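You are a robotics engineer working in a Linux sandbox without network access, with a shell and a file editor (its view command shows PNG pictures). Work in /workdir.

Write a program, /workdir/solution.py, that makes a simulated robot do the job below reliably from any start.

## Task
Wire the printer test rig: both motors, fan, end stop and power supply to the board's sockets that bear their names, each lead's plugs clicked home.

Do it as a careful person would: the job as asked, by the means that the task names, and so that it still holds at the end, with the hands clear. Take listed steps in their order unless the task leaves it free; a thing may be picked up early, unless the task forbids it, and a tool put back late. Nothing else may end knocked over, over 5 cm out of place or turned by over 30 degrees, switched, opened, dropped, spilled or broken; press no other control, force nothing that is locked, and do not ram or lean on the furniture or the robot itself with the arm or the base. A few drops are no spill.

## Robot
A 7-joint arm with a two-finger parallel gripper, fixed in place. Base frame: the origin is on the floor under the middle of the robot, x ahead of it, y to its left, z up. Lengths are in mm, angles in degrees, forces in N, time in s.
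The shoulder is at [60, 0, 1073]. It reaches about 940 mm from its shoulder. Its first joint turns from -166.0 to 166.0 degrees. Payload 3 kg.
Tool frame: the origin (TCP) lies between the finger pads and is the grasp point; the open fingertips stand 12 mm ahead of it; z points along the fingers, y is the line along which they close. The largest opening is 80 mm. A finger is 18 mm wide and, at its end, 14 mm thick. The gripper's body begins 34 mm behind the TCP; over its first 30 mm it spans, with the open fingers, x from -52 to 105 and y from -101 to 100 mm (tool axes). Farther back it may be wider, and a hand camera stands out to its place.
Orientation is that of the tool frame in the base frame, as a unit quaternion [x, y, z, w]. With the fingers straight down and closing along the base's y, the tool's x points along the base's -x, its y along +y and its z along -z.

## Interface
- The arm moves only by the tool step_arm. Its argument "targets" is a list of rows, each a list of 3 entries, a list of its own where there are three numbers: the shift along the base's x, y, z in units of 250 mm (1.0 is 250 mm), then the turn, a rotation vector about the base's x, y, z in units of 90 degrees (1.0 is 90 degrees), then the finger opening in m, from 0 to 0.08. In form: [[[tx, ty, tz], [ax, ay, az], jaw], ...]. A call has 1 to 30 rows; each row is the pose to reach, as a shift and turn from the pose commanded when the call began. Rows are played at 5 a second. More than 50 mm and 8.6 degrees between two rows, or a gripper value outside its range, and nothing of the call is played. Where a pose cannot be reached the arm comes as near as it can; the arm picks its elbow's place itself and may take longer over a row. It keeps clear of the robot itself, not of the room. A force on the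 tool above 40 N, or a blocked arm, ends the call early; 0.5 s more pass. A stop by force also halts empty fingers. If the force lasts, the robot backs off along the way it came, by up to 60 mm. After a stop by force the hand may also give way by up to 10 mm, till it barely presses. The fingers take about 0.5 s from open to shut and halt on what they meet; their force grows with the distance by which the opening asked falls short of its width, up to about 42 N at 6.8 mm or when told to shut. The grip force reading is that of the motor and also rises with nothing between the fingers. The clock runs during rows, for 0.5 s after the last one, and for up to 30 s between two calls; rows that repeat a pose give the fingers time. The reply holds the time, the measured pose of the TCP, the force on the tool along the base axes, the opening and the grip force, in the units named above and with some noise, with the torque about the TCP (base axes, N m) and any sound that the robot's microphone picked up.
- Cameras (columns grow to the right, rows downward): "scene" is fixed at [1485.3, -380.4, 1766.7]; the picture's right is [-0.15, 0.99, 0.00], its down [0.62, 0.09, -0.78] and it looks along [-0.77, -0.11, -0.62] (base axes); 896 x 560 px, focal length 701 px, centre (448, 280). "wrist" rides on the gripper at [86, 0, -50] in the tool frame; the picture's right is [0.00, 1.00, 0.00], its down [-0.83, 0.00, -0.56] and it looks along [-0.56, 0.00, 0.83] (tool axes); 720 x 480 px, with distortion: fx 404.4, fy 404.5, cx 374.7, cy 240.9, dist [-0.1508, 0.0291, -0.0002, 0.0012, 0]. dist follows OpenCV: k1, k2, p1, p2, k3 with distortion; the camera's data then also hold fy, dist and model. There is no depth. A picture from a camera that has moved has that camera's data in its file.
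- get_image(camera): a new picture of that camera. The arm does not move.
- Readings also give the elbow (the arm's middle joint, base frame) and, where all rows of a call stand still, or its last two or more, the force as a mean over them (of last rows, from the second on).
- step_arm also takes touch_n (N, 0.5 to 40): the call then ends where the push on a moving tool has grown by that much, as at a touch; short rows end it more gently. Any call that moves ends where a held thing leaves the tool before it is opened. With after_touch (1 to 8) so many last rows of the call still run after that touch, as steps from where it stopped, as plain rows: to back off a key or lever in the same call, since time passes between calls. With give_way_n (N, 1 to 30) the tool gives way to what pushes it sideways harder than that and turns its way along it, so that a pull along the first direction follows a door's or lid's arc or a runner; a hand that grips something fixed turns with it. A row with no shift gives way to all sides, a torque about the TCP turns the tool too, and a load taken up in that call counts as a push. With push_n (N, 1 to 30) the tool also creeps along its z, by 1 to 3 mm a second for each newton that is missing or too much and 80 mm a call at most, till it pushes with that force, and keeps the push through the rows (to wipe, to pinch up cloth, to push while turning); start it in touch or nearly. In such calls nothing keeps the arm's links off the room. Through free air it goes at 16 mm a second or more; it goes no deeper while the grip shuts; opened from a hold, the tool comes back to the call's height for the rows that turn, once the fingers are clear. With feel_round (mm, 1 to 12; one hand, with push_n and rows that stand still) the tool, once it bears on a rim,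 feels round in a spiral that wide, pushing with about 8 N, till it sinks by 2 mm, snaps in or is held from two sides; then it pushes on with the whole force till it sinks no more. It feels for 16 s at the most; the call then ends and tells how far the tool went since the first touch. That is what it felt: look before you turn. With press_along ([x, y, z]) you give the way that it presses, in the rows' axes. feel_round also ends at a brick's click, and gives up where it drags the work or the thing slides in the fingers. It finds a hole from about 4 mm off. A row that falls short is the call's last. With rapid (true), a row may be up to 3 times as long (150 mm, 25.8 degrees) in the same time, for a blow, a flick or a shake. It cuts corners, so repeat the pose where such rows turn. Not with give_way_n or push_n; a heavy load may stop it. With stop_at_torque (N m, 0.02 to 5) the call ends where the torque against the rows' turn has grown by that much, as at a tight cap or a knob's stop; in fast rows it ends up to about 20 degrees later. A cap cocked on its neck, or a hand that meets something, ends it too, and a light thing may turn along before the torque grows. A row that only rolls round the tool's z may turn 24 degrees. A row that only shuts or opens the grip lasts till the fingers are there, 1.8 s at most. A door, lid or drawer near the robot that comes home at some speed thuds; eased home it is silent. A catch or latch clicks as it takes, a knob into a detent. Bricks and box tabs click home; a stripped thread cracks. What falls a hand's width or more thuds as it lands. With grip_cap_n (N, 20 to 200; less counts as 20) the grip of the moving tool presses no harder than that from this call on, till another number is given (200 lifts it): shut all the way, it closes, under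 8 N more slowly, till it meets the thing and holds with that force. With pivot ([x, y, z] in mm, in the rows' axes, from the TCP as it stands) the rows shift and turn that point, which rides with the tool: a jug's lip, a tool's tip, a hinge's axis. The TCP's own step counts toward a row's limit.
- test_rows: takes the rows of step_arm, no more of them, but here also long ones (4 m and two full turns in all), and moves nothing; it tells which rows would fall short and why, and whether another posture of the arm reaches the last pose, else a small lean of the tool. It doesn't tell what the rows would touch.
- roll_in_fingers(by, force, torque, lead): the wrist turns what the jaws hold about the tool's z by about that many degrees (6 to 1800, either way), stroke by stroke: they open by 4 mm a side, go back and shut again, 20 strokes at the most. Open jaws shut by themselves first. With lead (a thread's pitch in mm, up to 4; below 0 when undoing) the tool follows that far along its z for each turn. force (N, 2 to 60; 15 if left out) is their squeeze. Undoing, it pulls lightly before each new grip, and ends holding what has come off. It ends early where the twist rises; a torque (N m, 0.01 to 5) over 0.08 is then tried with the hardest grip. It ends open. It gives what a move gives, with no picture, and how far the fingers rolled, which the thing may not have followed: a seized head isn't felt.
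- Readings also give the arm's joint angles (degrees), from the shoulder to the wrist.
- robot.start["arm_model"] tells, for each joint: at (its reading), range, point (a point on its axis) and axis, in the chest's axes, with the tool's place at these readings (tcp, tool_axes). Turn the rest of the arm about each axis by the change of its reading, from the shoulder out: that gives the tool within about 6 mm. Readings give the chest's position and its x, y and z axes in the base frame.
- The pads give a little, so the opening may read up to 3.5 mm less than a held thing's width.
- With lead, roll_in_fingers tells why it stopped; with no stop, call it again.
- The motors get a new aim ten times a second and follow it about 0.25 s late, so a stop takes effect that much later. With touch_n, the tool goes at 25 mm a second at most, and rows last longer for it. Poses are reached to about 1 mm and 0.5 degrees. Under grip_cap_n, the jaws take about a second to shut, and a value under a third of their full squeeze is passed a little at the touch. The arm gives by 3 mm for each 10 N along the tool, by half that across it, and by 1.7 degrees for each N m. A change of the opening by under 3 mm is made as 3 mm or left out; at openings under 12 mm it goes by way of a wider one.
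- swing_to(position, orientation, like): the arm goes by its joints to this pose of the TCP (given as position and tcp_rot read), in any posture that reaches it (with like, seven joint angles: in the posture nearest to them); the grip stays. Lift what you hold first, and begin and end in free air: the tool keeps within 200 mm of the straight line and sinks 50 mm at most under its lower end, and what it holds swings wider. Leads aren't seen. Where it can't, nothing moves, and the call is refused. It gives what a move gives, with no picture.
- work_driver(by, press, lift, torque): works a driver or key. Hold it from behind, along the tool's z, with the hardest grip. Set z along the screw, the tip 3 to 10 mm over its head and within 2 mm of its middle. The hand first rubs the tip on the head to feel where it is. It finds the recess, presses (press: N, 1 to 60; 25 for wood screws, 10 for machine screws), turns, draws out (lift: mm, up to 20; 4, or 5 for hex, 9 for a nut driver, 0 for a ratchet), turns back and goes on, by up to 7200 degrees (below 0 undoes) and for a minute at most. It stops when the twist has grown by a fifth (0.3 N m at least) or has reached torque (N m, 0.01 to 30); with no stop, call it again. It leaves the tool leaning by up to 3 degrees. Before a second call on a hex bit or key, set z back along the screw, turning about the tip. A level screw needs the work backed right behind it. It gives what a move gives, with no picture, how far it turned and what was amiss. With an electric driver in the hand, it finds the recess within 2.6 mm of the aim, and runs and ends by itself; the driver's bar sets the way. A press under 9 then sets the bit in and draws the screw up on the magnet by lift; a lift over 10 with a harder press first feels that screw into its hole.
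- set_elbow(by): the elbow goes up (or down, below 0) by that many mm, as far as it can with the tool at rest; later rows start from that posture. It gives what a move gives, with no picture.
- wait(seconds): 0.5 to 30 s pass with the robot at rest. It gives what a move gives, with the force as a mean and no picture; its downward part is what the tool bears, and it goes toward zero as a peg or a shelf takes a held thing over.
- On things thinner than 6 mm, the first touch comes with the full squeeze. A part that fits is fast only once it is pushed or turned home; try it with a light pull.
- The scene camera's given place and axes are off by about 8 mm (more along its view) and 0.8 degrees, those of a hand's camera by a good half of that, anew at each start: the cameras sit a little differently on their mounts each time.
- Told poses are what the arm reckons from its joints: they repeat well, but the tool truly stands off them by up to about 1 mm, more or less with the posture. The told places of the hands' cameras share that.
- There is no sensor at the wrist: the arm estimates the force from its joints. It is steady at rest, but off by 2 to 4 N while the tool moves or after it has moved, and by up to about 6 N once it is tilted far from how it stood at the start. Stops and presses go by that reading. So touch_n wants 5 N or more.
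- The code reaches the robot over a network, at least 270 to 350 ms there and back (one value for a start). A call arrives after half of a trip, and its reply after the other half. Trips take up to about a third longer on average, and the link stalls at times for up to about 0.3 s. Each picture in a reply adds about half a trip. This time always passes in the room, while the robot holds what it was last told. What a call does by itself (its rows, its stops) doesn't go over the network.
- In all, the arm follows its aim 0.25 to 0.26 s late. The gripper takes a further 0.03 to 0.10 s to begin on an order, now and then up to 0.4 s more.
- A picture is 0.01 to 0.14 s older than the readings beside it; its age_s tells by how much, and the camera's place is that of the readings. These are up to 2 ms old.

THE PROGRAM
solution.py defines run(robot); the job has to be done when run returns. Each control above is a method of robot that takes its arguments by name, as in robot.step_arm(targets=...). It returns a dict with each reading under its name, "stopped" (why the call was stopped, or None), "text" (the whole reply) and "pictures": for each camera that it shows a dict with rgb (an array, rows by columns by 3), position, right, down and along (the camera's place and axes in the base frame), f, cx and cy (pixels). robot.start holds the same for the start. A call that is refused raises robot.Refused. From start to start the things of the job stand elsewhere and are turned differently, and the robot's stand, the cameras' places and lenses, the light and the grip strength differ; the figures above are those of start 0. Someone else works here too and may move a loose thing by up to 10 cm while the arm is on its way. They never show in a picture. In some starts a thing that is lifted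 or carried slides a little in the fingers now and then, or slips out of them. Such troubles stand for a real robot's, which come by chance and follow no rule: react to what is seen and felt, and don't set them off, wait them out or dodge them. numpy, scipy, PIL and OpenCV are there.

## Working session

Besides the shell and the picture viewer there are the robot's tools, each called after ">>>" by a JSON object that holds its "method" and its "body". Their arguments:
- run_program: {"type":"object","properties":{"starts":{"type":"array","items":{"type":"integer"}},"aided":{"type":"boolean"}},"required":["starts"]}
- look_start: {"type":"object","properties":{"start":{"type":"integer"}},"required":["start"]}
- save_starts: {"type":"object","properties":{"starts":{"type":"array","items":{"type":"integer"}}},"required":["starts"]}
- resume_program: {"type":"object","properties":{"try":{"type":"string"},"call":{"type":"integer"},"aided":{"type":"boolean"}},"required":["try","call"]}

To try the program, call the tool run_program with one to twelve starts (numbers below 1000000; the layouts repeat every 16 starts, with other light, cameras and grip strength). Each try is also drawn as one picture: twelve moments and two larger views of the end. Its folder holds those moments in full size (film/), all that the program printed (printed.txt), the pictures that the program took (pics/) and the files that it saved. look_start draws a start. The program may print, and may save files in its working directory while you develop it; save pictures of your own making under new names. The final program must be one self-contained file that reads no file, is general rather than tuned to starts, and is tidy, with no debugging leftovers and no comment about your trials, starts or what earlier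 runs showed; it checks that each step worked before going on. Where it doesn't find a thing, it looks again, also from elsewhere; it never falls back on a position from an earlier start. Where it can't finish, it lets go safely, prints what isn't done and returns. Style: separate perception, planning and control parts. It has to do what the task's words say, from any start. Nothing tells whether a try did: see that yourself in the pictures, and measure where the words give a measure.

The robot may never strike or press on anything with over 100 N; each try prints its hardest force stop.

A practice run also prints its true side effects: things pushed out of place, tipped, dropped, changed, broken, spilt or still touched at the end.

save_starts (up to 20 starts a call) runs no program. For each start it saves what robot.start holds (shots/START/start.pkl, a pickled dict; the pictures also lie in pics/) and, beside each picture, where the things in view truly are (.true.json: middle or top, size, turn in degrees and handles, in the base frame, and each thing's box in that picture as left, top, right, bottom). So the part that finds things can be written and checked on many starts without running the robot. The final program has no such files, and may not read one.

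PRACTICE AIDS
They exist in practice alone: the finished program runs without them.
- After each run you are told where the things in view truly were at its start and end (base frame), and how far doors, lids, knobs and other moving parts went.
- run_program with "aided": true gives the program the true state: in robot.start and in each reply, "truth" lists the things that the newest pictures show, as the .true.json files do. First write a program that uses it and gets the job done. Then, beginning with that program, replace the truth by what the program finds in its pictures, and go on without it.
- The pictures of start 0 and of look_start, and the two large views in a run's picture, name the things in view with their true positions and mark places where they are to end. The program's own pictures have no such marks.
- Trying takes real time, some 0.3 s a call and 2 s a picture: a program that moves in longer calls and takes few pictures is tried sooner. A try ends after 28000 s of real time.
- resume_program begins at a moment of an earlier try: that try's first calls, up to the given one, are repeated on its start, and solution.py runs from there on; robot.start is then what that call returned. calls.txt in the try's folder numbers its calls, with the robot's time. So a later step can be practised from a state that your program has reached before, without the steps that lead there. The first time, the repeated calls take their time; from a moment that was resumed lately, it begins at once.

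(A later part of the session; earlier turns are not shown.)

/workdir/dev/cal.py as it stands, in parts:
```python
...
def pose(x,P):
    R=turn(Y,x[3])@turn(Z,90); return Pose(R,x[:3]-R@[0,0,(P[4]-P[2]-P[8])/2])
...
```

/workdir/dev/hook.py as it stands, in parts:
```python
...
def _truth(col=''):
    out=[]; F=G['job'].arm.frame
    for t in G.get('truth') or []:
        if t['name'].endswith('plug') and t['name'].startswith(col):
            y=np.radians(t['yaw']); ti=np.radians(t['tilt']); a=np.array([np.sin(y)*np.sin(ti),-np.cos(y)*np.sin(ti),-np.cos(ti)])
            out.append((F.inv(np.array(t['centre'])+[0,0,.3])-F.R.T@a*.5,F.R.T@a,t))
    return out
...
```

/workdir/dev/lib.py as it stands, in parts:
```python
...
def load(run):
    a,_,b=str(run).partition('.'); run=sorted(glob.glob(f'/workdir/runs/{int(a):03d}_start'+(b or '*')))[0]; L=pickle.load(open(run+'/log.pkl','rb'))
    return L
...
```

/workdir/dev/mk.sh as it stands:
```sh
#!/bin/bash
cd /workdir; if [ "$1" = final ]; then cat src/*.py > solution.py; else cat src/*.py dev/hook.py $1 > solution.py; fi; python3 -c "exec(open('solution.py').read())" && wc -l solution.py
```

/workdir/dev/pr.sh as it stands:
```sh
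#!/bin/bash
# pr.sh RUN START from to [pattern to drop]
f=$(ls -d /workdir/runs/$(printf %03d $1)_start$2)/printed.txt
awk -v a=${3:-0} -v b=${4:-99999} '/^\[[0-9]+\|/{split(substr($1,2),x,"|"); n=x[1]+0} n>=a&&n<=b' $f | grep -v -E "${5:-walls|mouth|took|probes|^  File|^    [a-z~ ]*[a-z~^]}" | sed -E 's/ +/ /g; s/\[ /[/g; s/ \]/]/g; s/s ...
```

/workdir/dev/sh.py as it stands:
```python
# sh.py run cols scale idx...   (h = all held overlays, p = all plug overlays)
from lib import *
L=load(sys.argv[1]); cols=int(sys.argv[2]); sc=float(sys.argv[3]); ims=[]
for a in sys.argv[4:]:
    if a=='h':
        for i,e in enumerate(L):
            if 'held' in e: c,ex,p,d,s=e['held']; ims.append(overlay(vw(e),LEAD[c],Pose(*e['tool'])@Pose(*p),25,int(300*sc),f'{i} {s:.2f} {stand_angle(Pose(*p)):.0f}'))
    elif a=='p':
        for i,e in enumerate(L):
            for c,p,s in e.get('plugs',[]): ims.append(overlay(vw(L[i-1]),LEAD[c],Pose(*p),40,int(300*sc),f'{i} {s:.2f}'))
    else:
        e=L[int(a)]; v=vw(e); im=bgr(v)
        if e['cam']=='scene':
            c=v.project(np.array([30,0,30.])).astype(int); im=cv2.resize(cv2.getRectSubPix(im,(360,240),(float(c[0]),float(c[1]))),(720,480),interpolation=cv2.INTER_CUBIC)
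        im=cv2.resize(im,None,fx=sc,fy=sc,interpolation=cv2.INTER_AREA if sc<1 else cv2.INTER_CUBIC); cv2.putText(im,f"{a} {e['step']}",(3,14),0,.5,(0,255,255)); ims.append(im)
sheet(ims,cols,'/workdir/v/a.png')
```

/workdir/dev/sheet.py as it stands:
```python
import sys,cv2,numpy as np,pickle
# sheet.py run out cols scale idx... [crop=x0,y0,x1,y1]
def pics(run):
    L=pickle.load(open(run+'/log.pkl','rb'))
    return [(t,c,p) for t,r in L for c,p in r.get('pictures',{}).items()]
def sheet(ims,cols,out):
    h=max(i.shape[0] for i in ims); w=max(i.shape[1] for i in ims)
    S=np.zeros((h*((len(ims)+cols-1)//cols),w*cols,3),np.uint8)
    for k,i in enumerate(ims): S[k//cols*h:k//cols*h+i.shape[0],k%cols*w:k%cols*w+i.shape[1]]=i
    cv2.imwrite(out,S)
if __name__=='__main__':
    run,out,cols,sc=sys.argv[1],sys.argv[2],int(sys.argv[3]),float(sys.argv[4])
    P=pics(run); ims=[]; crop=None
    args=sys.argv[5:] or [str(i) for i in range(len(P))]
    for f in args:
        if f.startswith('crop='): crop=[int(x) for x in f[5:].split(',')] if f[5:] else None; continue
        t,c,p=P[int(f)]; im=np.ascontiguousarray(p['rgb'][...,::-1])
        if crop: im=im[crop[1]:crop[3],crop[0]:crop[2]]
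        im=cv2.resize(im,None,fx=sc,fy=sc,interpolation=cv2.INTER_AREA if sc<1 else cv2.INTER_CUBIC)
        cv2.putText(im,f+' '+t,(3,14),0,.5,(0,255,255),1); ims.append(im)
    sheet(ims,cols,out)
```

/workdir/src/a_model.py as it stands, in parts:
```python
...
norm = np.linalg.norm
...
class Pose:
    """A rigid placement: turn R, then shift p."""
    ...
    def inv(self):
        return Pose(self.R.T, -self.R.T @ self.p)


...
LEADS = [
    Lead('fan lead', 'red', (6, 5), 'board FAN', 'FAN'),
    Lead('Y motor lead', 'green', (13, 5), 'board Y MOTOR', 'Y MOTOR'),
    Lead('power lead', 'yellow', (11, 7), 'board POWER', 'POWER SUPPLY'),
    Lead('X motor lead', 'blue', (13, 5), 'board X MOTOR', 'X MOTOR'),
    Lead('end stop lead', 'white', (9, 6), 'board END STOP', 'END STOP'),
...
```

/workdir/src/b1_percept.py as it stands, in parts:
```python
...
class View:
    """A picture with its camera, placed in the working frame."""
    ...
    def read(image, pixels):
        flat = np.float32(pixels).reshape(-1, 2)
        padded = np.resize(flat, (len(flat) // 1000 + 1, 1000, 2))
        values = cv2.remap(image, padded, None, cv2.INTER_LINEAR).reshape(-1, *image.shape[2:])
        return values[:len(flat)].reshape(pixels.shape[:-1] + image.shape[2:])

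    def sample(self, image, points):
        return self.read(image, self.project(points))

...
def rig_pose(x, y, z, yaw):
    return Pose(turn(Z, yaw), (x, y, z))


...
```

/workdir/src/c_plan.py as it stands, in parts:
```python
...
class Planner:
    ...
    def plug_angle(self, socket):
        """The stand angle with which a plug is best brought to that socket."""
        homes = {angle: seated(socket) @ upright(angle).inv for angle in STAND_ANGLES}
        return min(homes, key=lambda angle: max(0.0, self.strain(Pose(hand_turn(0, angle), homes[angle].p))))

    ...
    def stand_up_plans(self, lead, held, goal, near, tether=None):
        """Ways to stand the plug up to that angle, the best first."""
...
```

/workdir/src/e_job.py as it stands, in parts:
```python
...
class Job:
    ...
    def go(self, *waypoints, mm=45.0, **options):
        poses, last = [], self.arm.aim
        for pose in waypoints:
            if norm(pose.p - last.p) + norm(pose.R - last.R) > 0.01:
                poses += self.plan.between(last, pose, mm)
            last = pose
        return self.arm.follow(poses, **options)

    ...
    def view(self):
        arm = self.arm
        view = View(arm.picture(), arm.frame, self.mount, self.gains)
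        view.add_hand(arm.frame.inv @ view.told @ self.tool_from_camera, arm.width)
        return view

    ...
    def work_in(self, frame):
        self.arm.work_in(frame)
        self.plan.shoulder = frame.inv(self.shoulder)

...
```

```bash
cd /workdir; dev/pr.sh 27 14 0 420 'mouth|took|^  File|^    [a-z~ ]*[a-z~^]' | grep -v -E 'exp \[[^]]*\] (-90|-30|30) true'
```

```text
[0|0] find_rig red 
 rig [712.8 95.7 879.4] -0.01 mount [-0.6 -0.5 -7.3] [0.51, -0.15, 0.41] [0.9399999976158142, 1.0099999904632568, 1.05999994277954
[10|17] pick red board FAN
 #7 plug [31. 261.9 5.9] dir 178 dip 0 roll 1 sc 0.93 err [0.3 0.6 0.1] 0
 #7 plug [29.7 213.9 5.6] dir 179 dip 1 roll 5 sc 0.93 err [-0. 0.6 -0.2] 2
 grasp [-1.6 -0. 0.] [34. 261.8 13.] open 28 w 16.0 cost 1.5 others 179
 grasp [9.3 -10. 0.] [34.2 214.1 14.3] open 32 w 16.0 cost 4.0 others 23
 #9 held [4.4 1.4 8.2] 80 sc 0.72 w 15.3 exp [3.1 8.7] 80 true [4.3 0. 7.6] [81, 79]
[23|38] stand_up red board FAN
 walls [(1.1, [56.0, 164.0, 41.0], 90), (1.5, [19.0, 142.0, 50.0], 90)]
 #10 held [-0.7 1.5 9.8] 24 sc 0.80 w 15.3 exp [0.1 12.2] 21 true [-0.8 0.9 9.6] [26, 24]
[28|51] insert red board FAN
 #11 held [-0.4 1.4 9.6] 24 sc 0.81 w 15.3 exp [-0.7 9.8] 24 true [-1.8 -0.2 9.3] [25, 23]
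 probes [6.3, 7.4, 6.2] -> [-1. -0.] hand [0. 24.3 -0.1]
 push 6.2/7 5.7/10 4.5/12 4.2/11 3.6/12 0.9/10 True grip 24.0
[45|90] pick red FAN
 #14 plug [85.9 122. 47.4] dir 103 dip 2 roll 6 sc 0.91 err [-0.4 1.1 -0.5] 3
 grasp [-77.3 -0. 0.] [86.6 119.1 54.2] open 30 w 16.0 cost 9.7 others 2268
 #16 held [2.6 1.5 6.3] 86 sc 0.95 w 15.3 exp [2.8 7.2] 86 true [0.7 1.3 6.] [86, 94]
[58|110] stand_up red FAN
 walls [(0.2, [63.0, -94.0, 24.0], 90), (1.3, [-1.0, -118.0, 24.0], 90)]
 #17 held [-1.8 1.4 8.4] 39 sc 0.86 w 15.3 exp [-0.3 9.7] 25 true [-3.2 1.2 8.4] [39, 19]
[64|127] stand_up red FAN
 walls [(0.2, [63.0, -94.0, 24.0], 90), (1.3, [-1.0, -118.0, 24.0], 90)]
 #18 held [-2.2 1.4 8.4] 35 sc 0.84 w 15.3 exp [-2.8 8.8] 25 true [-3. 0.6 7.8] [35, 23]
[69|134] insert red FAN
 #19 held [-1.2 1.4 8.] 36 sc 0.81 w 15.3 exp [-2.2 8.4] 35 true [-4.2 0.1 9.1] [35, 35]
 probes [7.1, 7.0, 6.2] -> [-2. -0.] hand [0.2 36.5 -0.3]
 push 6.3/6 5.8/8 4.5/11 4.1/11 3.3/12 0.9/10 True grip 23.8
[84|166] pick green board Y MOTOR
 #22 plug [-2. 353.3 4.9] dir 173 dip 1 roll 4 sc 0.94 err [0.4 1. -0.9] 1
 #22 plug [-7.5 305.4 5.4] dir 173 dip 0 roll 2 sc 0.94 err [-0.2 1.1 -0.5] 1
 grasp [-6.7 -0. 0.] [1. 352.9 13.] open 29 w 16.0 cost 2.9 others 34
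 grasp [-6.5 -0. 0.] [-4.5 305. 13.] open 29 w 16.0 cost 1.5 others 15
 #24 held [3.2 1.6 6.4] 92 sc 0.83 w 15.3 exp [3.2 7.6] 89 true [3. 0.3 5.4] [91, 89]
[97|185] stand_up green board Y MOTOR
 walls [(3.1, [56.0, 164.0, 41.0], 90), (3.3, [19.0, 142.0, 50.0], 90)]
 #25 held [-2.1 1.5 8.8] 31 sc 0.84 w 15.3 exp [-0.5 10.7] 21 true [-3.1 0.4 8.] [31, 19]
[102|198] insert green board Y MOTOR
 #26 held [-2.1 1.4 8.8] 31 sc 0.89 w 15.3 exp [-2.1 8.8] 31 true [-4.1 0.7 8.6] [31, 29]
 probes [6.3, 7.3, 6.1] -> [-1. -0.] hand [0.2 31. -0.]
 push 6.0/5 5.5/9 4.2/11 3.8/13 0.3/8 True grip 24.3
[118|236] pick green Y MOTOR
 #29 plug [86.1 107.8 46.9] dir 107 dip 6 roll 9 sc 0.93 err [-0.2 1. -1.] 1
 grasp [-73.3 -0. 0.] [87. 105. 54.] open 31 w 16.0 cost 10.1 others 1769
 #31 held [3.6 1.5 6.] 84 sc 0.90 w 15.3 exp [3.4 7.7] 83 true [2.1 1.1 5.5] [84, 96]
[131|257] stand_up green Y MOTOR
 walls [(0.2, [83.0, -28.0, 60.0], 90), (2.3, [-1.0, -118.0, 24.0], 90)]
 #32 held [-1. 1.5 8.7] 40 sc 0.82 w 15.3 exp [0.7 9.5] 25 true [-2.2 0.9 8.1] [40, 18]
[137|274] stand_up green Y MOTOR
 walls [(0.2, [83.0, -28.0, 60.0], 90), (1.7, [0.0, -24.0, 25.0], 90)]
 #33 held [-1.7 1.5 8.7] 32 sc 0.76 w 15.3 exp [-2.1 9.2] 25 true [-2.9 1.1 8.8] [33, 25]
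[142|281] insert green Y MOTOR
 #34 held [-1.8 1.4 8.7] 31 sc 0.83 w 15.3 exp [-1.7 8.7] 32 true [-3.9 0.6 9.5] [33, 31]
 probes [6.6, 7.6, 6.7] -> [-1. -0.] hand [0.2 31.5 -0.1]
 push 6.5/5 5.9/8 4.4/10 4.0/12 0.5/12 True grip 23.7
[156|311] pick yellow board POWER
 #37 none; truth [array([-32.2, -248.7, 5.9]), array([-38.2, -296.7, 5.9])]
 #40 plug [-37.9 -296. 5.5] dir 173 dip -1 roll 2 sc 0.91 err [0.3 0.7 -0.4] 1
 #40 plug [-32. -248.5 5.4] dir 173 dip -1 roll 1 sc 0.91 err [0.2 0.2 -0.5] 1
 grasp [-6.9 -0. 0.] [-34.9 -296.4 13.] open 29 w 16.0 cost 1.7 others 15
 grasp [-6.7 -0. 0.] [-29. -248.9 13.] open 28 w 16.0 cost 1.7 others 38
 #42 held [4.1 1.2 6.7] 91 sc 0.90 w 15.3 exp [3.5 8.2] 90 true [2.5 0.5 6.7] [91, 89]
[175|340] stand_up yellow board POWER
 walls [(3.6, [-1.0, -118.0, 24.0], 90), (9.4, [56.0, 164.0, 41.0], 90)]
 #43 held [-5.6 0.2 14.3] 6 sc 0.57 w 15.3 exp [0.1 11.3] 21 true [3.3 1.2 6.4] [90, -40]
 #43 held [4.7 1.4 6.3] 91 sc 0.80 w 15.3 exp [0.1 11.3] 90 true [3.3 1.2 6.4] [90, -40]
[180|353] stand_up yellow board POWER
 walls [(0.0, [-1.0, -118.0, 24.0], 90), (5.8, [56.0, 164.0, 41.0], 90)]
 #44 held [-5.1 0.2 13.9] 5 sc 0.58 w 15.3 exp [0.8 11.1] 21 true [2.9 1. 6.7] [90, -40]
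 #44 held [4.7 1.4 6.2] 91 sc 0.84 w 15.3 exp [0.8 11.1] 90 true [2.9 1. 6.7] [90, -40]
[185|366] insert yellow board POWER
power lead: the plug can not go in as it is held
[186|371] put_down yellow 
[195|394] pick yellow board POWER
 #47 plug [55.4 285.1 8.] dir 85 dip -6 roll 84 sc 0.91 err [-1.2 0.1 -0.9] 61
 #47 plug [33. 245.5 8.5] dir 176 dip 4 roll 61 sc 0.85 err [1.3 0.3 -1.4] 4
 grasp [-95.1 -30. 0.] [54.7 277.4 15.9] open 25 w 11.0 cost 6.7 others 375
 grasp [-4.3 -0. 0.] [36. 245.3 19.] open 33 w 11.0 cost 19.5 others 582
 #49 held [2.1 1.4 10.5] 61 sc 0.87 w 10.2 exp [2. 12.8] 64 true [2.2 1.7 10.1] [61, 59]
[208|415] stand_up yellow board POWER
 walls [(2.3, [56.0, 164.0, 41.0], 90), (2.8, [19.0, 142.0, 50.0], 90)]
 #50 held [-1. 1.5 12.1] 36 sc 0.94 w 10.2 exp [-1.9 11.9] 21 true [-2.5 0.6 11.6] [25, 25]
[214|433] stand_up yellow board POWER
 walls [(0.0, [56.0, 164.0, 41.0], 90), (0.8, [19.0, 142.0, 50.0], 90)]
 #51 held [-1.5 1.5 12.3] 33 sc 0.81 w 10.2 exp [-2.8 12.3] 21 true [-2.2 0.8 12.1] [25, 25]
[219|441] insert yellow board POWER
 #52 held [-2. 1.4 12.4] 32 sc 0.36 w 10.2 exp [-1.5 12.3] 33 true [-2.3 0.6 12.4] [33, 33]
 #52 held [-6.1 1.4 12.3] 86 sc 0.30 w 10.2 exp [-1.5 12.3] 90 true [-2.3 0.6 12.4] [33, 33]
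 probes [7.5, 7.4, 6.4] -> [-0. -2.] hand [89.9 31.7 0.1]
 push 6.6/8 6.1/11 4.8/12 4.4/11 3.7/13 1.3/10 True grip 24.5
[236|480] pick yellow POWER SUPPLY
 #55 plug [54.7 212.7 7.7] dir 155 dip 1 roll 88 sc 0.90 err [0. 0.4 -1.1] 24
 grasp [-25.3 -0. 0.] [57.5 211.5 19.] open 24 w 11.0 cost 5.5 others 44
 #57 held [-3.2 1.4 9.6] 89 sc 0.80 w 10.2 exp [3.5 11.7] 92 true [-5.3 0.5 10.6] [29, -28]
[249|499] stand_up yellow POWER SUPPLY
 walls []
power lead: the plug can not be stood up as it is held
[250|502] put_down yellow 
[256|511] pick yellow POWER SUPPLY
 #60 plug [31.7 240.9 8.4] dir 165 dip 1 roll 67 sc 0.92 err [0. 0.7 -1.5] 1
 grasp [-15.3 -0. 0.] [34.6 240.1 19.] open 31 w 11.0 cost 9.1 others 72
 #62 held [3.7 1.4 10.9] 93 sc 0.85 w 10.2 exp [3.2 12.1] 89 true [3.2 0.4 10.8] [89, 91]
[269|528] stand_up yellow POWER SUPPLY
 walls [(1.0, [56.0, 164.0, 41.0], 90), (1.7, [19.0, 142.0, 50.0], 90)]
 #63 held [5.2 1.3 9.2] 1 sc 0.61 w 10.2 exp [-3.2 14.] 25 true [2.8 0.4 11.1] [25, 33]
[274|543] insert yellow POWER SUPPLY
 #64 held [6.9 1.3 11.9] -12 sc 0.59 w 10.2 exp [5.2 9.2] 1 true [2.2 0.7 11.2] [93, 90]
 probes [4.2, 4.6, 4.3, 4.0] -> [0. -4.] hand [-89.7 -12. 0.1]
 push 4.1/1 0.7/1 0.2/4 0.3/9 -0.7/10 False grip 24.0
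 #65 held [6. 1.4 10.7] -10 sc 0.67 w 10.2 exp [6.9 11.9] -12 true [2.1 1.9 11.4] [12, -28]
[288|576] insert yellow POWER SUPPLY
 #66 held [5.4 1.4 11.6] -9 sc 0.66 w 10.2 exp [6. 10.7] -10 true [1.8 1.2 11.2] [4, -25]
 probes [4.3, 3.7, 4.0] -> [0. -2.] hand [-89.7 -9. 0.1]
 push 4.3/1 1.3/1 0.3/4 0.6/8 -0.5/9 False grip 23.9
 #67 held [5.7 1.4 10.4] -20 sc 0.74 w 10.2 exp [5.4 11.6] -9 true [2.4 1. 11.6] [45, 126]
[300|598] insert yellow POWER SUPPLY
 #68 held [5.5 1.4 10.5] -20 sc 0.57 w 10.2 exp [5.7 10.4] -20 true [2.7 1.5 11.7] [-19, -22]
 #68 held [3.6 1.4 11.2] 90 sc 0.84 w 10.2 exp [5.7 10.4] 90 true [2.7 1.5 11.7] [-19, -22]
power lead: the plug can not go in as it is held
[303|606] put_down yellow 
[310|621] pick yellow POWER SUPPLY
 #71 plug [24.8 181.2 8.3] dir -178 dip 4 roll 28 sc 0.85 err [2. -0.1 -1.5] 176
 grasp None
power lead: no plug can be gripped where it lies, so it is laid anew
[316|627] unplug yellow board POWER
 [320] [-3.2 66. 68.5] F [0.9 0. -1.7] w 15.3 23.7 pop
 #72 held [-1.5 1.3 8.2] 24 sc 0.62 w 15.3 exp [-0.6 8.9] 21 true [-2.1 0.6 7.1] [22, 20]
[321|642] insert yellow board POWER
 #73 held [-1.4 1.4 8.] 24 sc 0.71 w 15.3 exp [-1.5 8.2] 24 true [-1.9 0.8 7.3] [27, 21]
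 probes [6.2, 7.1, 7.1] -> [0. 0.] hand [-0.1 24.5 -0.1]
 push 6.2/6 5.8/9 4.7/10 4.2/10 3.4/12 0.7/9 True grip 23.5
[338|680] pick yellow POWER SUPPLY
 #76 plug [53.9 179.7 9.7] dir 173 dip 9 roll 46 sc 0.81 err [1.2 0.4 -1.3] 160
 grasp None
power lead: no plug can be gripped where it lies, so it is laid anew
[344|687] unplug yellow board POWER
 [348] [-3.4 65.8 68.1] F [0.6 -0.2 -0.7] w 15.3 23.8 pop
 #77 held [-1.3 1.3 7.8] 29 sc 0.68 w 15.3 exp [-0.1 8.8] 21 true [-2.5 0.3 7.6] [27, 15]
[349|700] insert yellow board POWER
 #78 held [-1.7 1.4 8.2] 29 sc 0.64 w 15.3 exp [-1.3 7.8] 29 true [-3.1 0.4 8.5] [31, 27]
 probes [6.6, 7.3, 6.1] -> [-1. 0.] hand [-0. 28.9 -0.2]
 push 6.2/5 5.6/10 5.6/12 4.4/12 3.6/12 0.7/9 True grip 23.6
[366|738] pick yellow POWER SUPPLY
 #81 plug [34.9 180.6 8.7] dir 176 dip 3 roll 38 sc 0.85 err [1.1 0.2 -1.1] 177
 #81 plug [-1.3 69.1 38.] dir -46 dip -3 roll 34 sc 0.71 err [-2.6 3.8 1.6] 97
 grasp None
 grasp [133.6 -0. -24.] [-5.3 69.5 43.6] open 31 w 16.0 cost 13.3 others 3061
power lead: the plug has moved
[378|762] pick yellow POWER SUPPLY
 #85 plug [35. 180.4 8.6] dir 176 dip 4 roll 41 sc 0.85 err [1.3 0. -1.2] 176
 grasp None
power lead: no plug can be gripped where it lies, so it is laid anew
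[384|771] unplug yellow board POWER
 [388] [-3.6 65.9 67.9] F [0.1 -0.1 -1.] w 15.3 24.1 pop
 #86 held [-1.6 1.4 8.1] 29 sc 0.64 w 15.3 exp [-0.7 8.9] 21 true [-3.4 0.7 8.] [27, 15]
[389|785] insert yellow board POWER
 #87 held [-2.4 1.4 8.8] 30 sc 0.60 w 15.3 exp [-1.6 8.1] 29 true [-3.2 0.7 8.] [31, 27]
 probes [6.3, 7.0, 5.8] -> [-1. 0.] hand [-0. 29.9 -0.2]
 push 6.1/6 5.6/9 4.4/11 3.7/11 3.1/12 0.1/10 True grip 23.9
[406|823] pick yellow POWER SUPPLY
 #90 plug [40.6 180.8 8.7] dir 175 dip 4 roll 39 sc 0.86 err [1.9 0.4 -1.2] 176
 #90 plug [-0.6 68.1 37.1] dir -52 dip 7 roll 19 sc 0.74 err [-1.9 2.7 0.8] 85
 grasp None
 grasp [127.9 -0. 8.] [-1.8 71. 43.7] open 32 w 16.0 cost 11.1 others 2768
 [418] [-0.2 68.1 74.3] F [-0.9 1.1 -1.2] w 10.5 24.4 pop
 #92 held [1.2 1.5 7.7] 69 sc 0.35 w 10.5 exp [2.4 8.1] 75 true [4.8 1.5 8.9] [0, 0]
 #92 held [-11.1 0.4 18.3] 118 sc 0.43 w 10.5 exp [2.4 8.1] 90 true [4.8 1.5 8.9] [0, 0]
[419|850] stand_up yellow POWER SUPPLY
 walls [(1.0, [56.0, 164.0, 41.0], 90), (3.4, [19.0, 142.0, 50.0], 90)]
 #93 held [2.3 1.5 11.2] 7 sc 0.27 w 10.2 exp [-1.5 9.6] 25 true [3. 0.5 9.4] [29, 29]
 #93 held [-4.2 1.4 12.7] 73 sc 0.36 w 10.2 exp [-1.5 9.6] 90 true [3. 0.5 9.4] [29, 29]
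```

```bash
cd /workdir; dev/pr.sh 27 0 330 760 'mouth|took|^  File|^    [a-z~ ]*[a-z~^]' | grep -v -E 'exp \[[^]]*\] (-90|-30|30|90) true' | head -90; grep -E '^(17[5-9]|180) ' runs/027_start14/calls.log | cut -c1-200
```

```text
[337|698] stand_up white board END STOP
 walls [(4.1, [-1.0, -118.0, 24.0], 90)]
 #76 held [-2.7 0.9 7.4] 30 sc 0.84 w 15.2 exp [-1.3 9.9] 17 true [-3.9 0.1 7.8] [30, 12]
[344|718] stand_up white board END STOP
 walls [(0.0, [-1.0, -118.0, 24.0], 90)]
 #77 held [-3. 0.9 7.4] 27 sc 0.83 w 15.5 exp [-3.6 7.6] 17 true [-4.2 0.9 8.4] [26, 16]
[349|726] insert white board END STOP
 #78 held [-4.3 0.9 7.9] 27 sc 0.66 w 15.5 exp [-3. 7.4] 27 true [-6.6 0. 9.4] [38, 16]
 probes [7.4, 6.8, 7.6] -> [2. 0.] hand [0.2 27.1 0.]
 push 6.6/7 6.5/13 6.4/14 5.3/12 4.4/12 4.1/15 0.8/10 True grip 26.9
[367|768] pick white END STOP
 #81 plug [51.1 -204.7 8.7] dir -91 dip 13 roll 4 sc 0.91 err [-1.8 0.9 0.] 2
 grasp [89.5 -0. 0.] [51.1 -201.8 15.6] open 29 w 16.0 cost 1.6 others 79
 #83 held [4. 0.9 6.6] 78 sc 0.90 w 15.2 exp [2.8 7.3] 76 true [4. -0.1 6.9] [77, 103]
[380|791] stand_up white END STOP
 walls [(0.2, [-1.0, -118.0, 24.0], 90)]
 #84 held [-0.8 0.9 8.6] 25 sc 0.74 w 15.5 exp [0.3 10.1] 17 true [-2.1 -0.2 9.] [22, 20]
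[385|804] insert white END STOP
 #85 held [-1.4 0.9 9.] 22 sc 0.79 w 15.5 exp [-0.8 8.6] 25 true [-3.1 0.1 9.3] [28, 22]
 probes [6.4, 7.1, 7.0] -> [0. 0.] hand [-0. 22. 0.1]
 push 6.5/8 6.5/11 6.4/15 4.5/11 3.7/12 1.0/11 True grip 26.8
[400|835] check white 
Y motor lead: it has come out of Y MOTOR
[406|841] pick green Y MOTOR
 #91 none; truth [array([2.5, 32.2, 36.]), array([84.5, -38.4, 71.])]
 #94 none; truth [array([2.5, 32.2, 36.]), array([84.5, -38.4, 71.])]
Y motor lead: no loose plug was found, so it is laid anew
[418|856] unplug green board Y MOTOR
 [420] [-6.8 31.8 56.7] F [-4. 0.4 4.5] w 21.1 0.3 STOP5 the force on the tool cha
Y motor lead: something is in the way of the fingers
[424|870] pick green Y MOTOR
 #97 none; truth [array([2.5, 32.2, 36.]), array([84.5, -38.4, 71.])]
 #100 none; truth [array([2.5, 32.2, 36.]), array([84.5, -38.4, 71.])]
Y motor lead: no loose plug was found, so it is laid anew
[436|883] unplug green board Y MOTOR
 [440] [-4.6 33.5 67.2] F [-2.4 1.3 0.9] w 15.5 26.2 pop
 #101 held [-2.6 0.6 7.6] 21 sc 0.68 w 15.5 exp [-2.3 8.4] 17 true [-5. -0.2 8.8] [13, 21]
[441|895] insert green board Y MOTOR
 [442] [64.6 126.2 304.6] F [-1.3 0.1 2.3] w 15.2 26.6 pop
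 #102 held [-3.4 0.8 8.7] 28 sc 0.76 w 15.2 exp [-2.6 7.6] 21 true [-5.3 -0.1 8.6] [16, 26]
 probes [5.4, 5.7, 6.5] -> [1. 0.] hand [0.2 27.6 -0.1]
 push 5.6/8 5.2/12 5.1/14 3.6/12 3.3/12 -0.2/9 True grip 26.2
[458|932] check green 
[464|938] pick green Y MOTOR
 #108 plug [162.5 124.9 13.4] dir 161 dip -32 roll 16 sc 0.78 err [-5. 1.4 0.5] 68
 grasp None
Y motor lead: no plug can be gripped where it lies, so it is laid anew
[470|944] unplug green board Y MOTOR
 [474] [-4.4 33.8 67.1] F [-2.2 1.2 1.5] w 15.2 26.9 pop
 #109 held [-2.8 0.8 7.3] 23 sc 0.66 w 15.2 exp [-2.2 7.6] 17 true [-5.7 0. 7.9] [13, 21]
[475|956] insert green board Y MOTOR
 #110 held [-3.8 0.8 8.2] 22 sc 0.68 w 15.2 exp [-2.8 7.3] 23 true [-5.1 -0.1 8.5] [22, 24]
 probes [6.1, 6.0, 6.8] -> [1. 0.] hand [0.4 21.9 -0.2]
 push 5.8/8 5.4/12 5.0/14 4.1/13 3.1/13 -0.2/9 True grip 26.8
[492|993] pick green Y MOTOR
 #113 plug [42.4 191.1 12.6] dir -159 dip -37 roll 18 sc 0.83 err [-2.7 0.3 -0.2] 72
 grasp [31. -30. -8.] [48.2 195.6 19.3] open 25 w 16.0 cost 7.5 others 72
 #115 held [0.2 -0.1 11.2] 99 sc 0.57 w 15.2 exp [2.5 10.5] 100 true [3.3 -0.2 7.9] [21, 98]
[505|1011] stand_up green Y MOTOR
 walls []
Y motor lead: the plug can not be stood up as it is held
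[506|1016] put_down green 
[512|1030] pick green Y MOTOR
 #118 plug [104.9 135.6 48.4] dir -20 dip -12 roll 4 sc 0.91 err [-2.6 1.6 -1.] 155
 grasp [160.1 -10. 0.] [100.8 137. 55.4] open 29 w 16.0 cost 10.4 others 1546
 #120 held [6.9 0.8 6.7] 95 sc 0.80 w 15.2 exp [4.4 7.4] 92 true [7.8 1.8 7.6] [67, 93]
[525|1052] stand_up green Y MOTOR
 walls [(2.2, [83.0, -28.0, 60.0], 90)]
 #121 held [0.4 0.9 11.6] 37 sc 0.49 w 15.2 exp [2.1 12.8] 21 true [2.4 0.3 10.7] [11, 39]
[530|1066] stand_up green Y MOTOR
 walls [(0.2, [83.0, -28.0, 60.0], 90)]
 #122 held [-0.1 0.9 13.1] 22 sc 0.58 w 15.2 exp [-1.2 12.3] 21 true [1. 0.3 12.6] [19, 31]
[535|1076] insert green Y MOTOR
 #123 held [0.2 0.9 13.2] 18 sc 0.66 w 15.2 exp [-0.1 13.1] 22 true [-1.2 0.1 12.8] [19, 25]
 probes [9.0, 8.3, 8.9] -> [2. -0.] hand [0. 17.9 -0.4]
 push 8.0/13 8.2/13 7.7/13 7.0/13 7.0/16 7.3/15 6.8/15 6.7/18 6.8/19 6.1/19 5.6/18 5.5/20 False grip 28.4
 #124 held [-0.2 1. 11.1] 26 sc 0.46 w 15.2 exp [0.2 13.2] 18 true [-1.7 -0.2 11.8] [25, 35]
[554|1121] insert green Y MOTOR
 #125 held [0.4 0.9 10.6] 9 sc 0.50 w 15.2 exp [-0.2 11.1] 26 true [-1.7 -0.6 11.1] [25, 29]
 probes [9.3, 8.8, 9.1, 8.3] -> [4. -0.] hand [-0. 8.6 -0.4]
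 push 7.8/12 7.1/12 7.1/14 7.2/15 7.5/16 6.6/16 7.3/18 6.8/18 6.5/18 7.0/19 6.1/18 7.3/22 False grip 28.9
 #126 held [0.6 0.7 10.] 29 sc 0.75 w 15.2 exp [0.4 10.6] 9 true [-1.6 0.1 10.2] [12, 30]
[574|1166] insert green Y MOTOR
 #127 held [0.7 0.9 10.] 31 sc 0.63 w 15.2 exp [0.6 10.] 29 true [-1.1 -0.5 11.] [27, 31]
 probes [8.8, 8.7, 8.6, 9.1, 7.2] -> [-4. 0.] hand [0.1 30.6 -0.5]
 push 7.2/12 7.2/14 7.2/15 7.4/15 7.1/15 7.3/17 7.1/15 7.0/18 7.2/20 7.3/19 7.6/22 7.1/18 False grip 29.0
 #128 held [0.4 0.9 9.9] 29 sc 0.70 w 15.2 exp [0.7 10.] 31 true [-1.6 0. 11.4] [31, 55]
Y motor lead: the plug did not click home
[596|1212] put_down green 
 [602] [76.1 134.1 156.9] F [-2.1 -1. 2.5] w 37.2 0.0 SHORT 
176 stand_up yellow board POWER 346.3 18  [  -0.2 -100.1   52.4] [89.9 36.3 -0.2] F [-0.4  1.3  0.1] 15.3 24.0 [-61.  55.  65. 100. -15.  56. -88.] | 
177 stand_up yellow board POWER 347.9 4 8 [  -0.4 -100.3   32.6] [89.9 36.3 -0.1] F [0.2 0.  0.5] 15.3 24.0 [-60.  56.  64. 100. -16.  54. -89.] | 
178 stand_up yellow board POWER 351.8 15  [  -0.2 -125.1   48.1] [90.1 25.1 -0. ] F [-0.3  0.6 -0.3] 15.3 23.1 [-58.  49.  61. 100. -20.  56. -86.] | 
179 stand_up yellow board POWER 353.2 3  [  -0.6 -119.9   67.7] [90.1 25.1 -0. ] F [-0.1  0.4 -1.5] 15.3 24.0 [-58.  48.  62. 100. -19.  57. -85.] | 
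```

```bash
cd /workdir; python3 dev/sh.py 27.14 3 0.7 43 46 54 57 63 75
```

```text
(no output)
```

View /workdir/v/a.png

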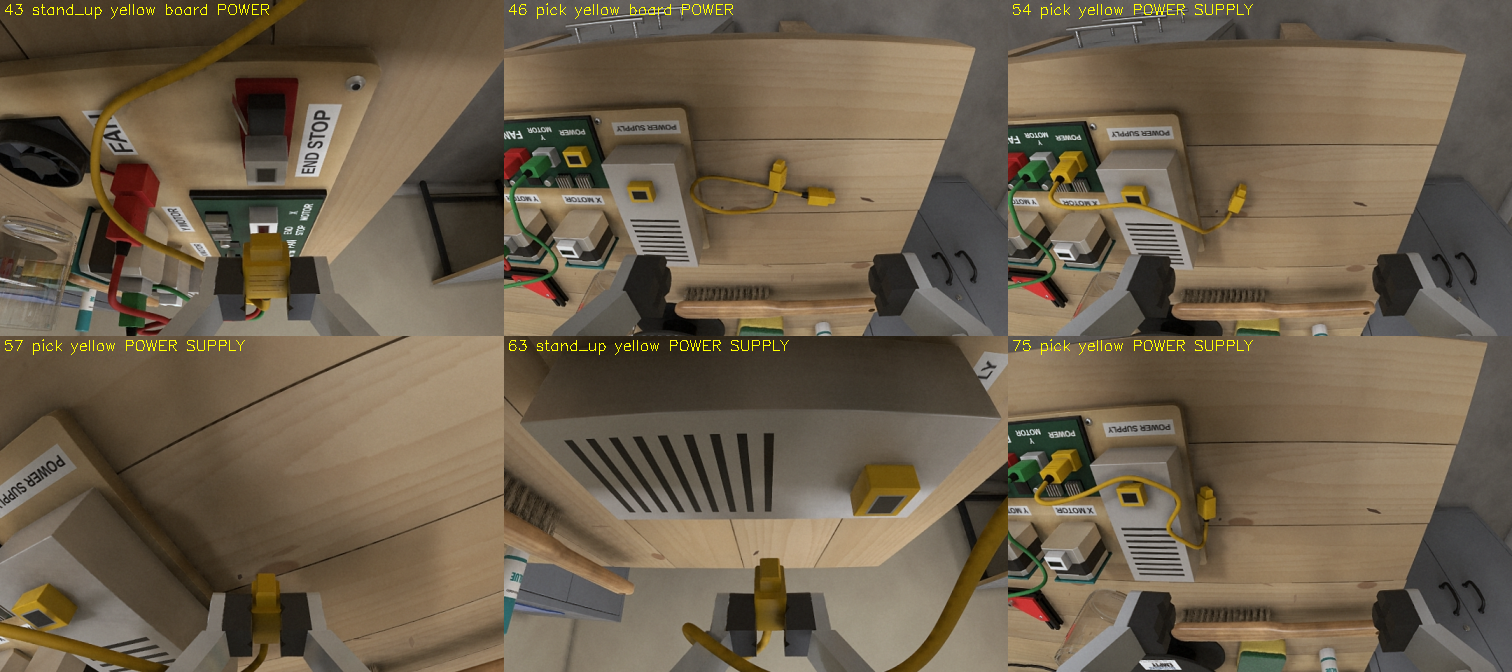

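```bash
cd /workdir; ls -t dev | head -20; f=$(ls -t dev/x*.py dev/r*.py 2>/dev/null | head -1); echo $f; cat $f | head -50
```

```text
pr.sh
hook.py
heldres.pkl
t13.py
b3_old.py
cal.pkl
cal.py
t14.py
t12.py
x6.py
heldset.py
lib.py
ed.py
held.pkl
t11.py
t10.py
x5.py
t8.py
t9.py
t7.py
dev/x6.py
def _run(robot):
    job=Job(robot); a=job.arm
    job.find_rig()
    job.lead=LEADS[1]; s='board Y MOTOR'
    job.pick(s); job.stand_up(s)
    above=job.home(s)+Z*20
    job.carry_hanging(above,np.array(PARKING[s][0],float))
    mouth=find_mouth(job.measure(1.0),s,Pose(),3); home=job.home(s)+Y*(mouth[1]-SOCKETS[s].top[1])+X*1.3
    home=job.feel_mouth(home); tip=np.array(SOCKETS[s].top)-Z*3.5
    for deg,dx,dy in [(0,0,0),(4,0,0),(-4,0,0),(8,0,0),(-8,0,0),(3,0,0),(3,1,0),(3,-1,0),(3,2,0),(3,-2,0),(3,0,.8),(3,0,-.8),(12,0,0),(-12,0,0)]:
        R=turn(Y,-deg); h=Pose(R,tip-R@tip)@home+[dx,dy,0]
        job.move(h+Z*12,mm=5); job.set_down(h); n=a.sounds['snap']; out=[]
        a.picture(); t=min(_truth('green'),key=lambda t:norm(t[0]-a.pose.p))[2]
        for k in range(14):
            out.append(f"{a.pose.p[2]-h.p[2]:.1f}/{a.force[2]:.0f}"); F=a.force
            if a.force[2]>25: break
            job.go(a.aim+Z*(-2 if k==0 else -.8),rest=2)
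            if a.sounds['snap']>n: break
        print(deg,dx,dy,'tilt',t['tilt'],'snap' if a.sounds['snap']>n else 'NO',*out[-4:],F[:2],'g',a.reply['grip_force'])
        job.go(Pose(a.aim.R,a.pose.p)+Z*14,mm=4)
    job.measure(1.0)
```

```bash
cd /workdir; cat > dev/x7.py <<'E'
def _run(robot):
    job=Job(robot); a=job.arm
    e=pickle.load(open('/workdir/runs/027_start14/log.pkl','rb'))[42]
    job.work_in(Pose(*e['frame'])); job.mount=Pose(*e['mount']); job.gains=e['gains']; job.plan.plugged=set(e['plugged'])
    job.lead=LEADS[2]; job.held=Pose(*e['held'][2]); a.jaw=0
    s='board POWER'
    plans=job.plan.stand_up_plans(job.lead,job.held,job.plan.plug_angle(s),np.array([0,-250,0]))
    _,wall,poses,stood=plans[0]
    job.go(poses[0],mm=5)
    for p in poses[1:]:
        job.go(p,rest=2); job.view(); t=min(_truth('yellow'),key=lambda t:norm(t[0]-a.pose.p))
        print(p.p,a.pose.p-p.p,a.force,a.reply['moment'],'true',t[0],t[2]['tilt'],t[2]['yaw'],a.pose.inv(t[0]))
E
dev/mk.sh dev/x7.py; grep -n "pictures" /workdir/src/e_job.py
```

```text
1628 solution.py
34:        self.tool_from_camera = camera_pose(robot.start['pictures']['wrist']).inv @ self.arm.pose
130:            guess = spot_rig(View(arm.picture() if lookout else arm.robot.start['pictures']['wrist']))
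134:            pictures = []
137:                pictures.append(arm.picture())
138:            survey = survey_rig(pictures, guess)
```

>>> {"method": "resume_program", "body": {"try": "027_start14", "call": 176, "aided": true}}

```text
start 14: the program crashed; ended at 347 s after 1 calls; force stops 0; side effects: rig yellow lead b is still touched; picture: runs/028_start14/film.png
truly, at the start (base frame, mm): green motor lead middle [780.0, 416.0, 883.0]; green plug middle [710.0, 448.0, 885.0], turned -96.0 degrees; green plug middle [705.0, 400.0, 885.0], turned -96.0 degrees; red fan lead middle [815.0, 330.0, 883.0]; red plug middle [743.0, 357.0, 885.0], turned -92.0 degrees; red plug middle [742.0, 309.0, 885.0], turned -92.0 degrees; yellow power lead middle [750.0, -186.0, 883.0]; yellow plug middle [680.0, -153.0, 885.0], turned -97.0 degrees; yellow plug middle [674.0, -201.0, 885.0], turned -97.0 degrees; white switch lead middle [885.0, -230.0, 883.0]; white plug middle [814.0, -205.0, 885.0], turned -90.0 degrees; white plug middle [810.0, -252.0, 885.0], turned -92.0 degrees; blue motor lead middle [770.0, -316.0, 883.0]; blue plug middle [697.0, -339.0, 885.0], turned -54.0 degrees; blue plug middle [725.0, -378.0, 885.0], turned -54.0 degrees
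truly, at the end (base frame, mm): green motor lead middle [780.0, 99.0, 952.0]; green plug middle [795.0, 57.0, 950.0], turned -90.0 degrees; green plug middle [713.0, 128.0, 915.0], turned -90.0 degrees; red fan lead middle [767.0, 59.0, 952.0]; red plug middle [776.0, -8.0, 914.0], turned -89.0 degrees; red plug middle [714.0, 94.0, 915.0], turned -91.0 degrees; yellow power lead middle [737.0, -32.0, 907.0]; yellow plug middle [713.0, -3.0, 924.0], turned 0.0 degrees; white switch lead middle [885.0, -230.0, 883.0]; white plug middle [814.0, -205.0, 885.0], turned -90.0 degrees; white plug middle [810.0, -252.0, 885.0], turned -92.0 degrees; blue motor lead middle [770.0, -316.0, 883.0]; blue plug middle [697.0, -339.0, 885.0], turned -54.0 degrees; blue plug middle [725.0, -378.0, 885.0], turned -54.0 degrees; frame corner middle [951.0, -50.0, 889.0], turned -90.0 degrees; glass wash jar middle [940.0, 120.0, 925.0], turned -90.0 degrees
truly, parts that move: frame corner screw turns from 0 (shut) to 1440 (open) degrees: 0 at the start, 0 to 0 on the way, 0 at the end
Traceback (most recent call last):
  File "solution.py", line 1575, in _i
    def _i(s,r): G['job']=s; _init(s,r)
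                             ~~~~~^^^^^
  File "solution.py", line 1130, in __init__
    self.tool_from_camera = camera_pose(robot.start['pictures']['wrist']).inv @ self.arm.pose
                                        ~~~~~~~~~~~~~~~~~~~~~~~^^^^^^^^^
KeyError: 'wrist'
Traceback (most recent call last):
  File "solution.py", line 1614, in run
    _R(robot).get_image(camera='scene')
    ~~~~~~~~~~~~~~~~~~~^^^^^^^^^^^^^^^^
  File "solution.py", line 1534, in g
    LOG.append(dict(pic=p,cam=kw['camera'],n=G['n'],step=G.get('step'),truth=G['truth'],tool=(j.arm.pose.R,j.arm.pose.p),width=j.arm.width,frame=(j.arm.frame.R,j.arm.frame.p),mount=(j.mount.R,j.mount.p),gains=j.gains,plugged=set(j.plan.plugged)))
                                                                                                                                                                                      ^^^^^^^
AttributeError: 'Job' object has no attribute 'mount'
```

```bash
cd /workdir; cat >> dev/hook.py <<'E'
def resumed(robot,run,idx,colour):
    robot.start.setdefault('pictures',{})['wrist']=robot.r.get_image(camera='wrist')['pictures']['wrist']
    if 'arm_model' not in robot.start: robot.start['arm_model']=pickle.load(open('/workdir/shots/1/start.pkl','rb'))['arm_model']
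    job=Job(robot); e=pickle.load(open(f'/workdir/runs/{run}/log.pkl','rb'))[idx]
    job.work_in(Pose(*e['frame'])); job.mount=Pose(*e['mount']); job.gains=e['gains']; job.plan.plugged=set(e['plugged'])
    job.lead=next(l for l in LEADS if l.colour==colour)
    if 'held' in e: job.held=Pose(*e['held'][2]); job.arm.jaw=0
    return job
E
python3 - <<'E'
s=open('/workdir/dev/x7.py').read().split('\n')
s[1:5]=["    job=resumed(robot,'027_start14',42,'yellow'); a=job.arm"]
open('/workdir/dev/x7.py','w').write('\n'.join(s))
E
ls shots | head -3; dev/mk.sh dev/x7.py
```

```text
0
1
10
1633 solution.py
```

>>> {"method": "resume_program", "body": {"try": "027_start14", "call": 176, "aided": true}}

```text
start 14: the program ran to its end; ended at 381 s after 35 calls; force stops 0; side effects: rig yellow lead b is still touched; picture: runs/029_start14/film.png
truly, at the start (base frame, mm): green motor lead middle [780.0, 416.0, 883.0]; green plug middle [710.0, 448.0, 885.0], turned -96.0 degrees; green plug middle [705.0, 400.0, 885.0], turned -96.0 degrees; red fan lead middle [815.0, 330.0, 883.0]; red plug middle [743.0, 357.0, 885.0], turned -92.0 degrees; red plug middle [742.0, 309.0, 885.0], turned -92.0 degrees; yellow power lead middle [750.0, -186.0, 883.0]; yellow plug middle [680.0, -153.0, 885.0], turned -97.0 degrees; yellow plug middle [674.0, -201.0, 885.0], turned -97.0 degrees; white switch lead middle [885.0, -230.0, 883.0]; white plug middle [814.0, -205.0, 885.0], turned -90.0 degrees; white plug middle [810.0, -252.0, 885.0], turned -92.0 degrees; blue motor lead middle [770.0, -316.0, 883.0]; blue plug middle [697.0, -339.0, 885.0], turned -54.0 degrees; blue plug middle [725.0, -378.0, 885.0], turned -54.0 degrees
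truly, at the end (base frame, mm): green motor lead middle [780.0, 99.0, 952.0]; green plug middle [795.0, 57.0, 950.0], turned -90.0 degrees; green plug middle [713.0, 128.0, 915.0], turned -90.0 degrees; red fan lead middle [767.0, 59.0, 952.0]; red plug middle [776.0, -8.0, 914.0], turned -89.0 degrees; red plug middle [714.0, 94.0, 915.0], turned -91.0 degrees; yellow power lead middle [740.0, -42.0, 905.0]; yellow plug middle [676.0, -119.0, 885.0], turned 135.0 degrees; yellow plug middle [712.0, -24.0, 918.0], turned 0.0 degrees; white switch lead middle [885.0, -230.0, 883.0]; white plug middle [814.0, -205.0, 885.0], turned -90.0 degrees; white plug middle [810.0, -252.0, 885.0], turned -92.0 degrees; blue motor lead middle [770.0, -316.0, 883.0]; blue plug middle [697.0, -339.0, 885.0], turned -54.0 degrees; blue plug middle [725.0, -378.0, 885.0], turned -54.0 degrees; frame corner middle [951.0, -50.0, 889.0], turned -90.0 degrees
   walls [(2.6, [-1.0, -118.0, 24.0], 90), (8.4, [56.0, 164.0, 41.0], 90)]
[  -0.8 -103.2   31.7] [-0.2  0.9  0.2] [-0.4  2.3  1.2] [-0.03, -0.16, 0.06] true [  -0.7 -100.3   24.1] 55 0.0 [ 2.9 -0.3  7.4]
[  -0.8 -105.7   31.7] [0.1 0.3 0.5] [0.2 2.4 2.1] [-0.2, -0.1, 0.03] true [  -0.7 -103.3   25.1] 56 0.0 [2.4 0.  6.9]
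[  -0.8 -106.8   33.6] [-0.4  1.1 -0.7] [-0.   3.2 -0. ] [-0.1, -0.08, 0.03] true [  -0.7 -104.3   25.1] 55 0.0 [ 3.4 -0.5  7.1]
[  -0.8 -108.    35.4] [-0.1  2.3 -0.9] [-0.6  5.9 -1.9] [0.01, -0.1, -0.01] true [  -0.7 -104.3   27.1] 55 0.0 [ 3.1 -0.2  6.7]
[  -0.8 -109.4   37. ] [-0.3  3.5 -0.9] [-0.1  7.2 -3.5] [0.13, -0.15, -0.01] true [  -0.7 -104.3   29.1] 55 0.0 [ 2.7 -0.4  6.7]
[  -0.8 -111.    38.5] [-0.7  5.2 -1.2] [ 1.3  9.9 -4. ] [0.2, -0.14, 0.02] true [  -1.7 -104.3   30.1] 55 0.0 [2.9 0.2 6.8]
[  -0.8 -112.8   39.9] [-0.9  7.1 -1.5] [ 0.2 11.9 -3.8] [0.17, -0.16, -0.03] true [  -1.7 -104.3   31.1] 55 0.0 [ 3.1 -0.   6.7]
[  -0.8 -114.7   41.4] [-0.9  8.3 -2. ] [-0.  15.2 -3.6] [0.17, -0.16, -0.02] true [  -1.8 -104.3   32.2] 53 1.0 [ 2.6 -0.   7.1]
[  -0.8 -116.7   42.8] [-1.   8.6 -0.8] [ 0.2 15.4 -2.1] [0.1, -0.2, -0.05] true [  -1.7 -105.3   34.2] 46 0.0 [ 2.4 -0.1  7.9]
[  -0.8 -118.8   43.9] [-0.2  0.4  2. ] [-1.   5.   5.3] [-0.31, -0.05, -0.01] true [  -0.7 -116.3   38.2] 47 0.0 [ 2.9 -0.3  7.5]
[  -0.8 -121.    44.9] [-0.3  0.1  1.2] [-1.6  3.3  2.7] [-0.26, -0.09, -0.06] true [  -0.7 -118.3   38.2] 47 0.0 [ 2.5 -0.4  7.9]
[  -0.8 -123.3   45.6] [-0.5 -0.1  0.5] [-0.2  3.5  2.8] [-0.33, -0.06, 0.06] true [  -0.7 -120.3   38.2] 47 0.0 [ 2.2 -0.6  8.3]
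[  -0.8 -125.6   46.1] [-0.2  0.   0.2] [-0.4  2.7  0.2] [-0.3, -0.08, 0.08] true [  -0.7 -123.3   38.2] 47 0.0 [ 2.9 -0.3  7.9]
[  -0.8 -125.4   46.6] [-0.2 -0.1  0.5] [ 0.3  1.5 -0.5] [-0.13, -0.05, -0.02] true [  -0.7 -123.3   39.2] 52 0.0 [ 2.1 -0.3  8.1]
[  -0.8 -125.1   47. ] [-0.3  0.2  0.5] [-0.6  1.1  0.1] [-0.06, -0.09, 0.0] true [  -0.7 -124.3   40.1] 57 0.0 [ 2.5 -0.4  7. ]
[  -0.8 -120.1   47. ] [ 0.1 -0.1 -0.3] [-0.1 -0.3  0.8] [0.08, -0.14, 0.01] true [  -0.7 -119.3   39.1] 57 0.0 [ 2.4 -0.1  7.3]
cpu 1
```

```bash
cd /workdir; cat > dev/t15.py <<'E'
from lib import *
O={0:(494,-361,-44),1:(712,6,0),2:(609,-13,0),3:(669,-106,0),4:(514,-4,0),5:(518,-110,0),6:(619,-105,0),7:(619,-68,0),8:(561,-112,0),9:(561,-109,0),10:(654,97,0),11:(614,44,0),12:(561,96,0),13:(613,42,0),14:(710,93,0),15:(621,-3,0)}
ims=[]
for s,(x,y,a) in O.items():
    st=pickle.load(open(f'/workdir/shots/{s}/start.pkl','rb')); v=View(st['pictures']['scene'],rig_pose(x,y,880,a))
    gx,gy=np.meshgrid(np.arange(260,-260,-2.8),np.arange(520,-520,-2.8),indexing='ij')
    im=np.ascontiguousarray(v.sample(v.rgb,np.stack([gx,gy,0*gx],-1)).astype(np.uint8)[...,::-1])
    for xx in (-37.5,-100,-150): r=int((260-xx)/2.8); cv2.line(im,(0,r),(12,r),(0,0,255)); cv2.line(im,(180,r),(190,r),(0,0,255))
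    cv2.putText(im,str(s),(3,14),0,.5,(0,255,255)); ims.append(im)
sheet(ims,4,'/workdir/v/a.png')
E
cd dev; python3 t15.py
```

```text
(no output)
```

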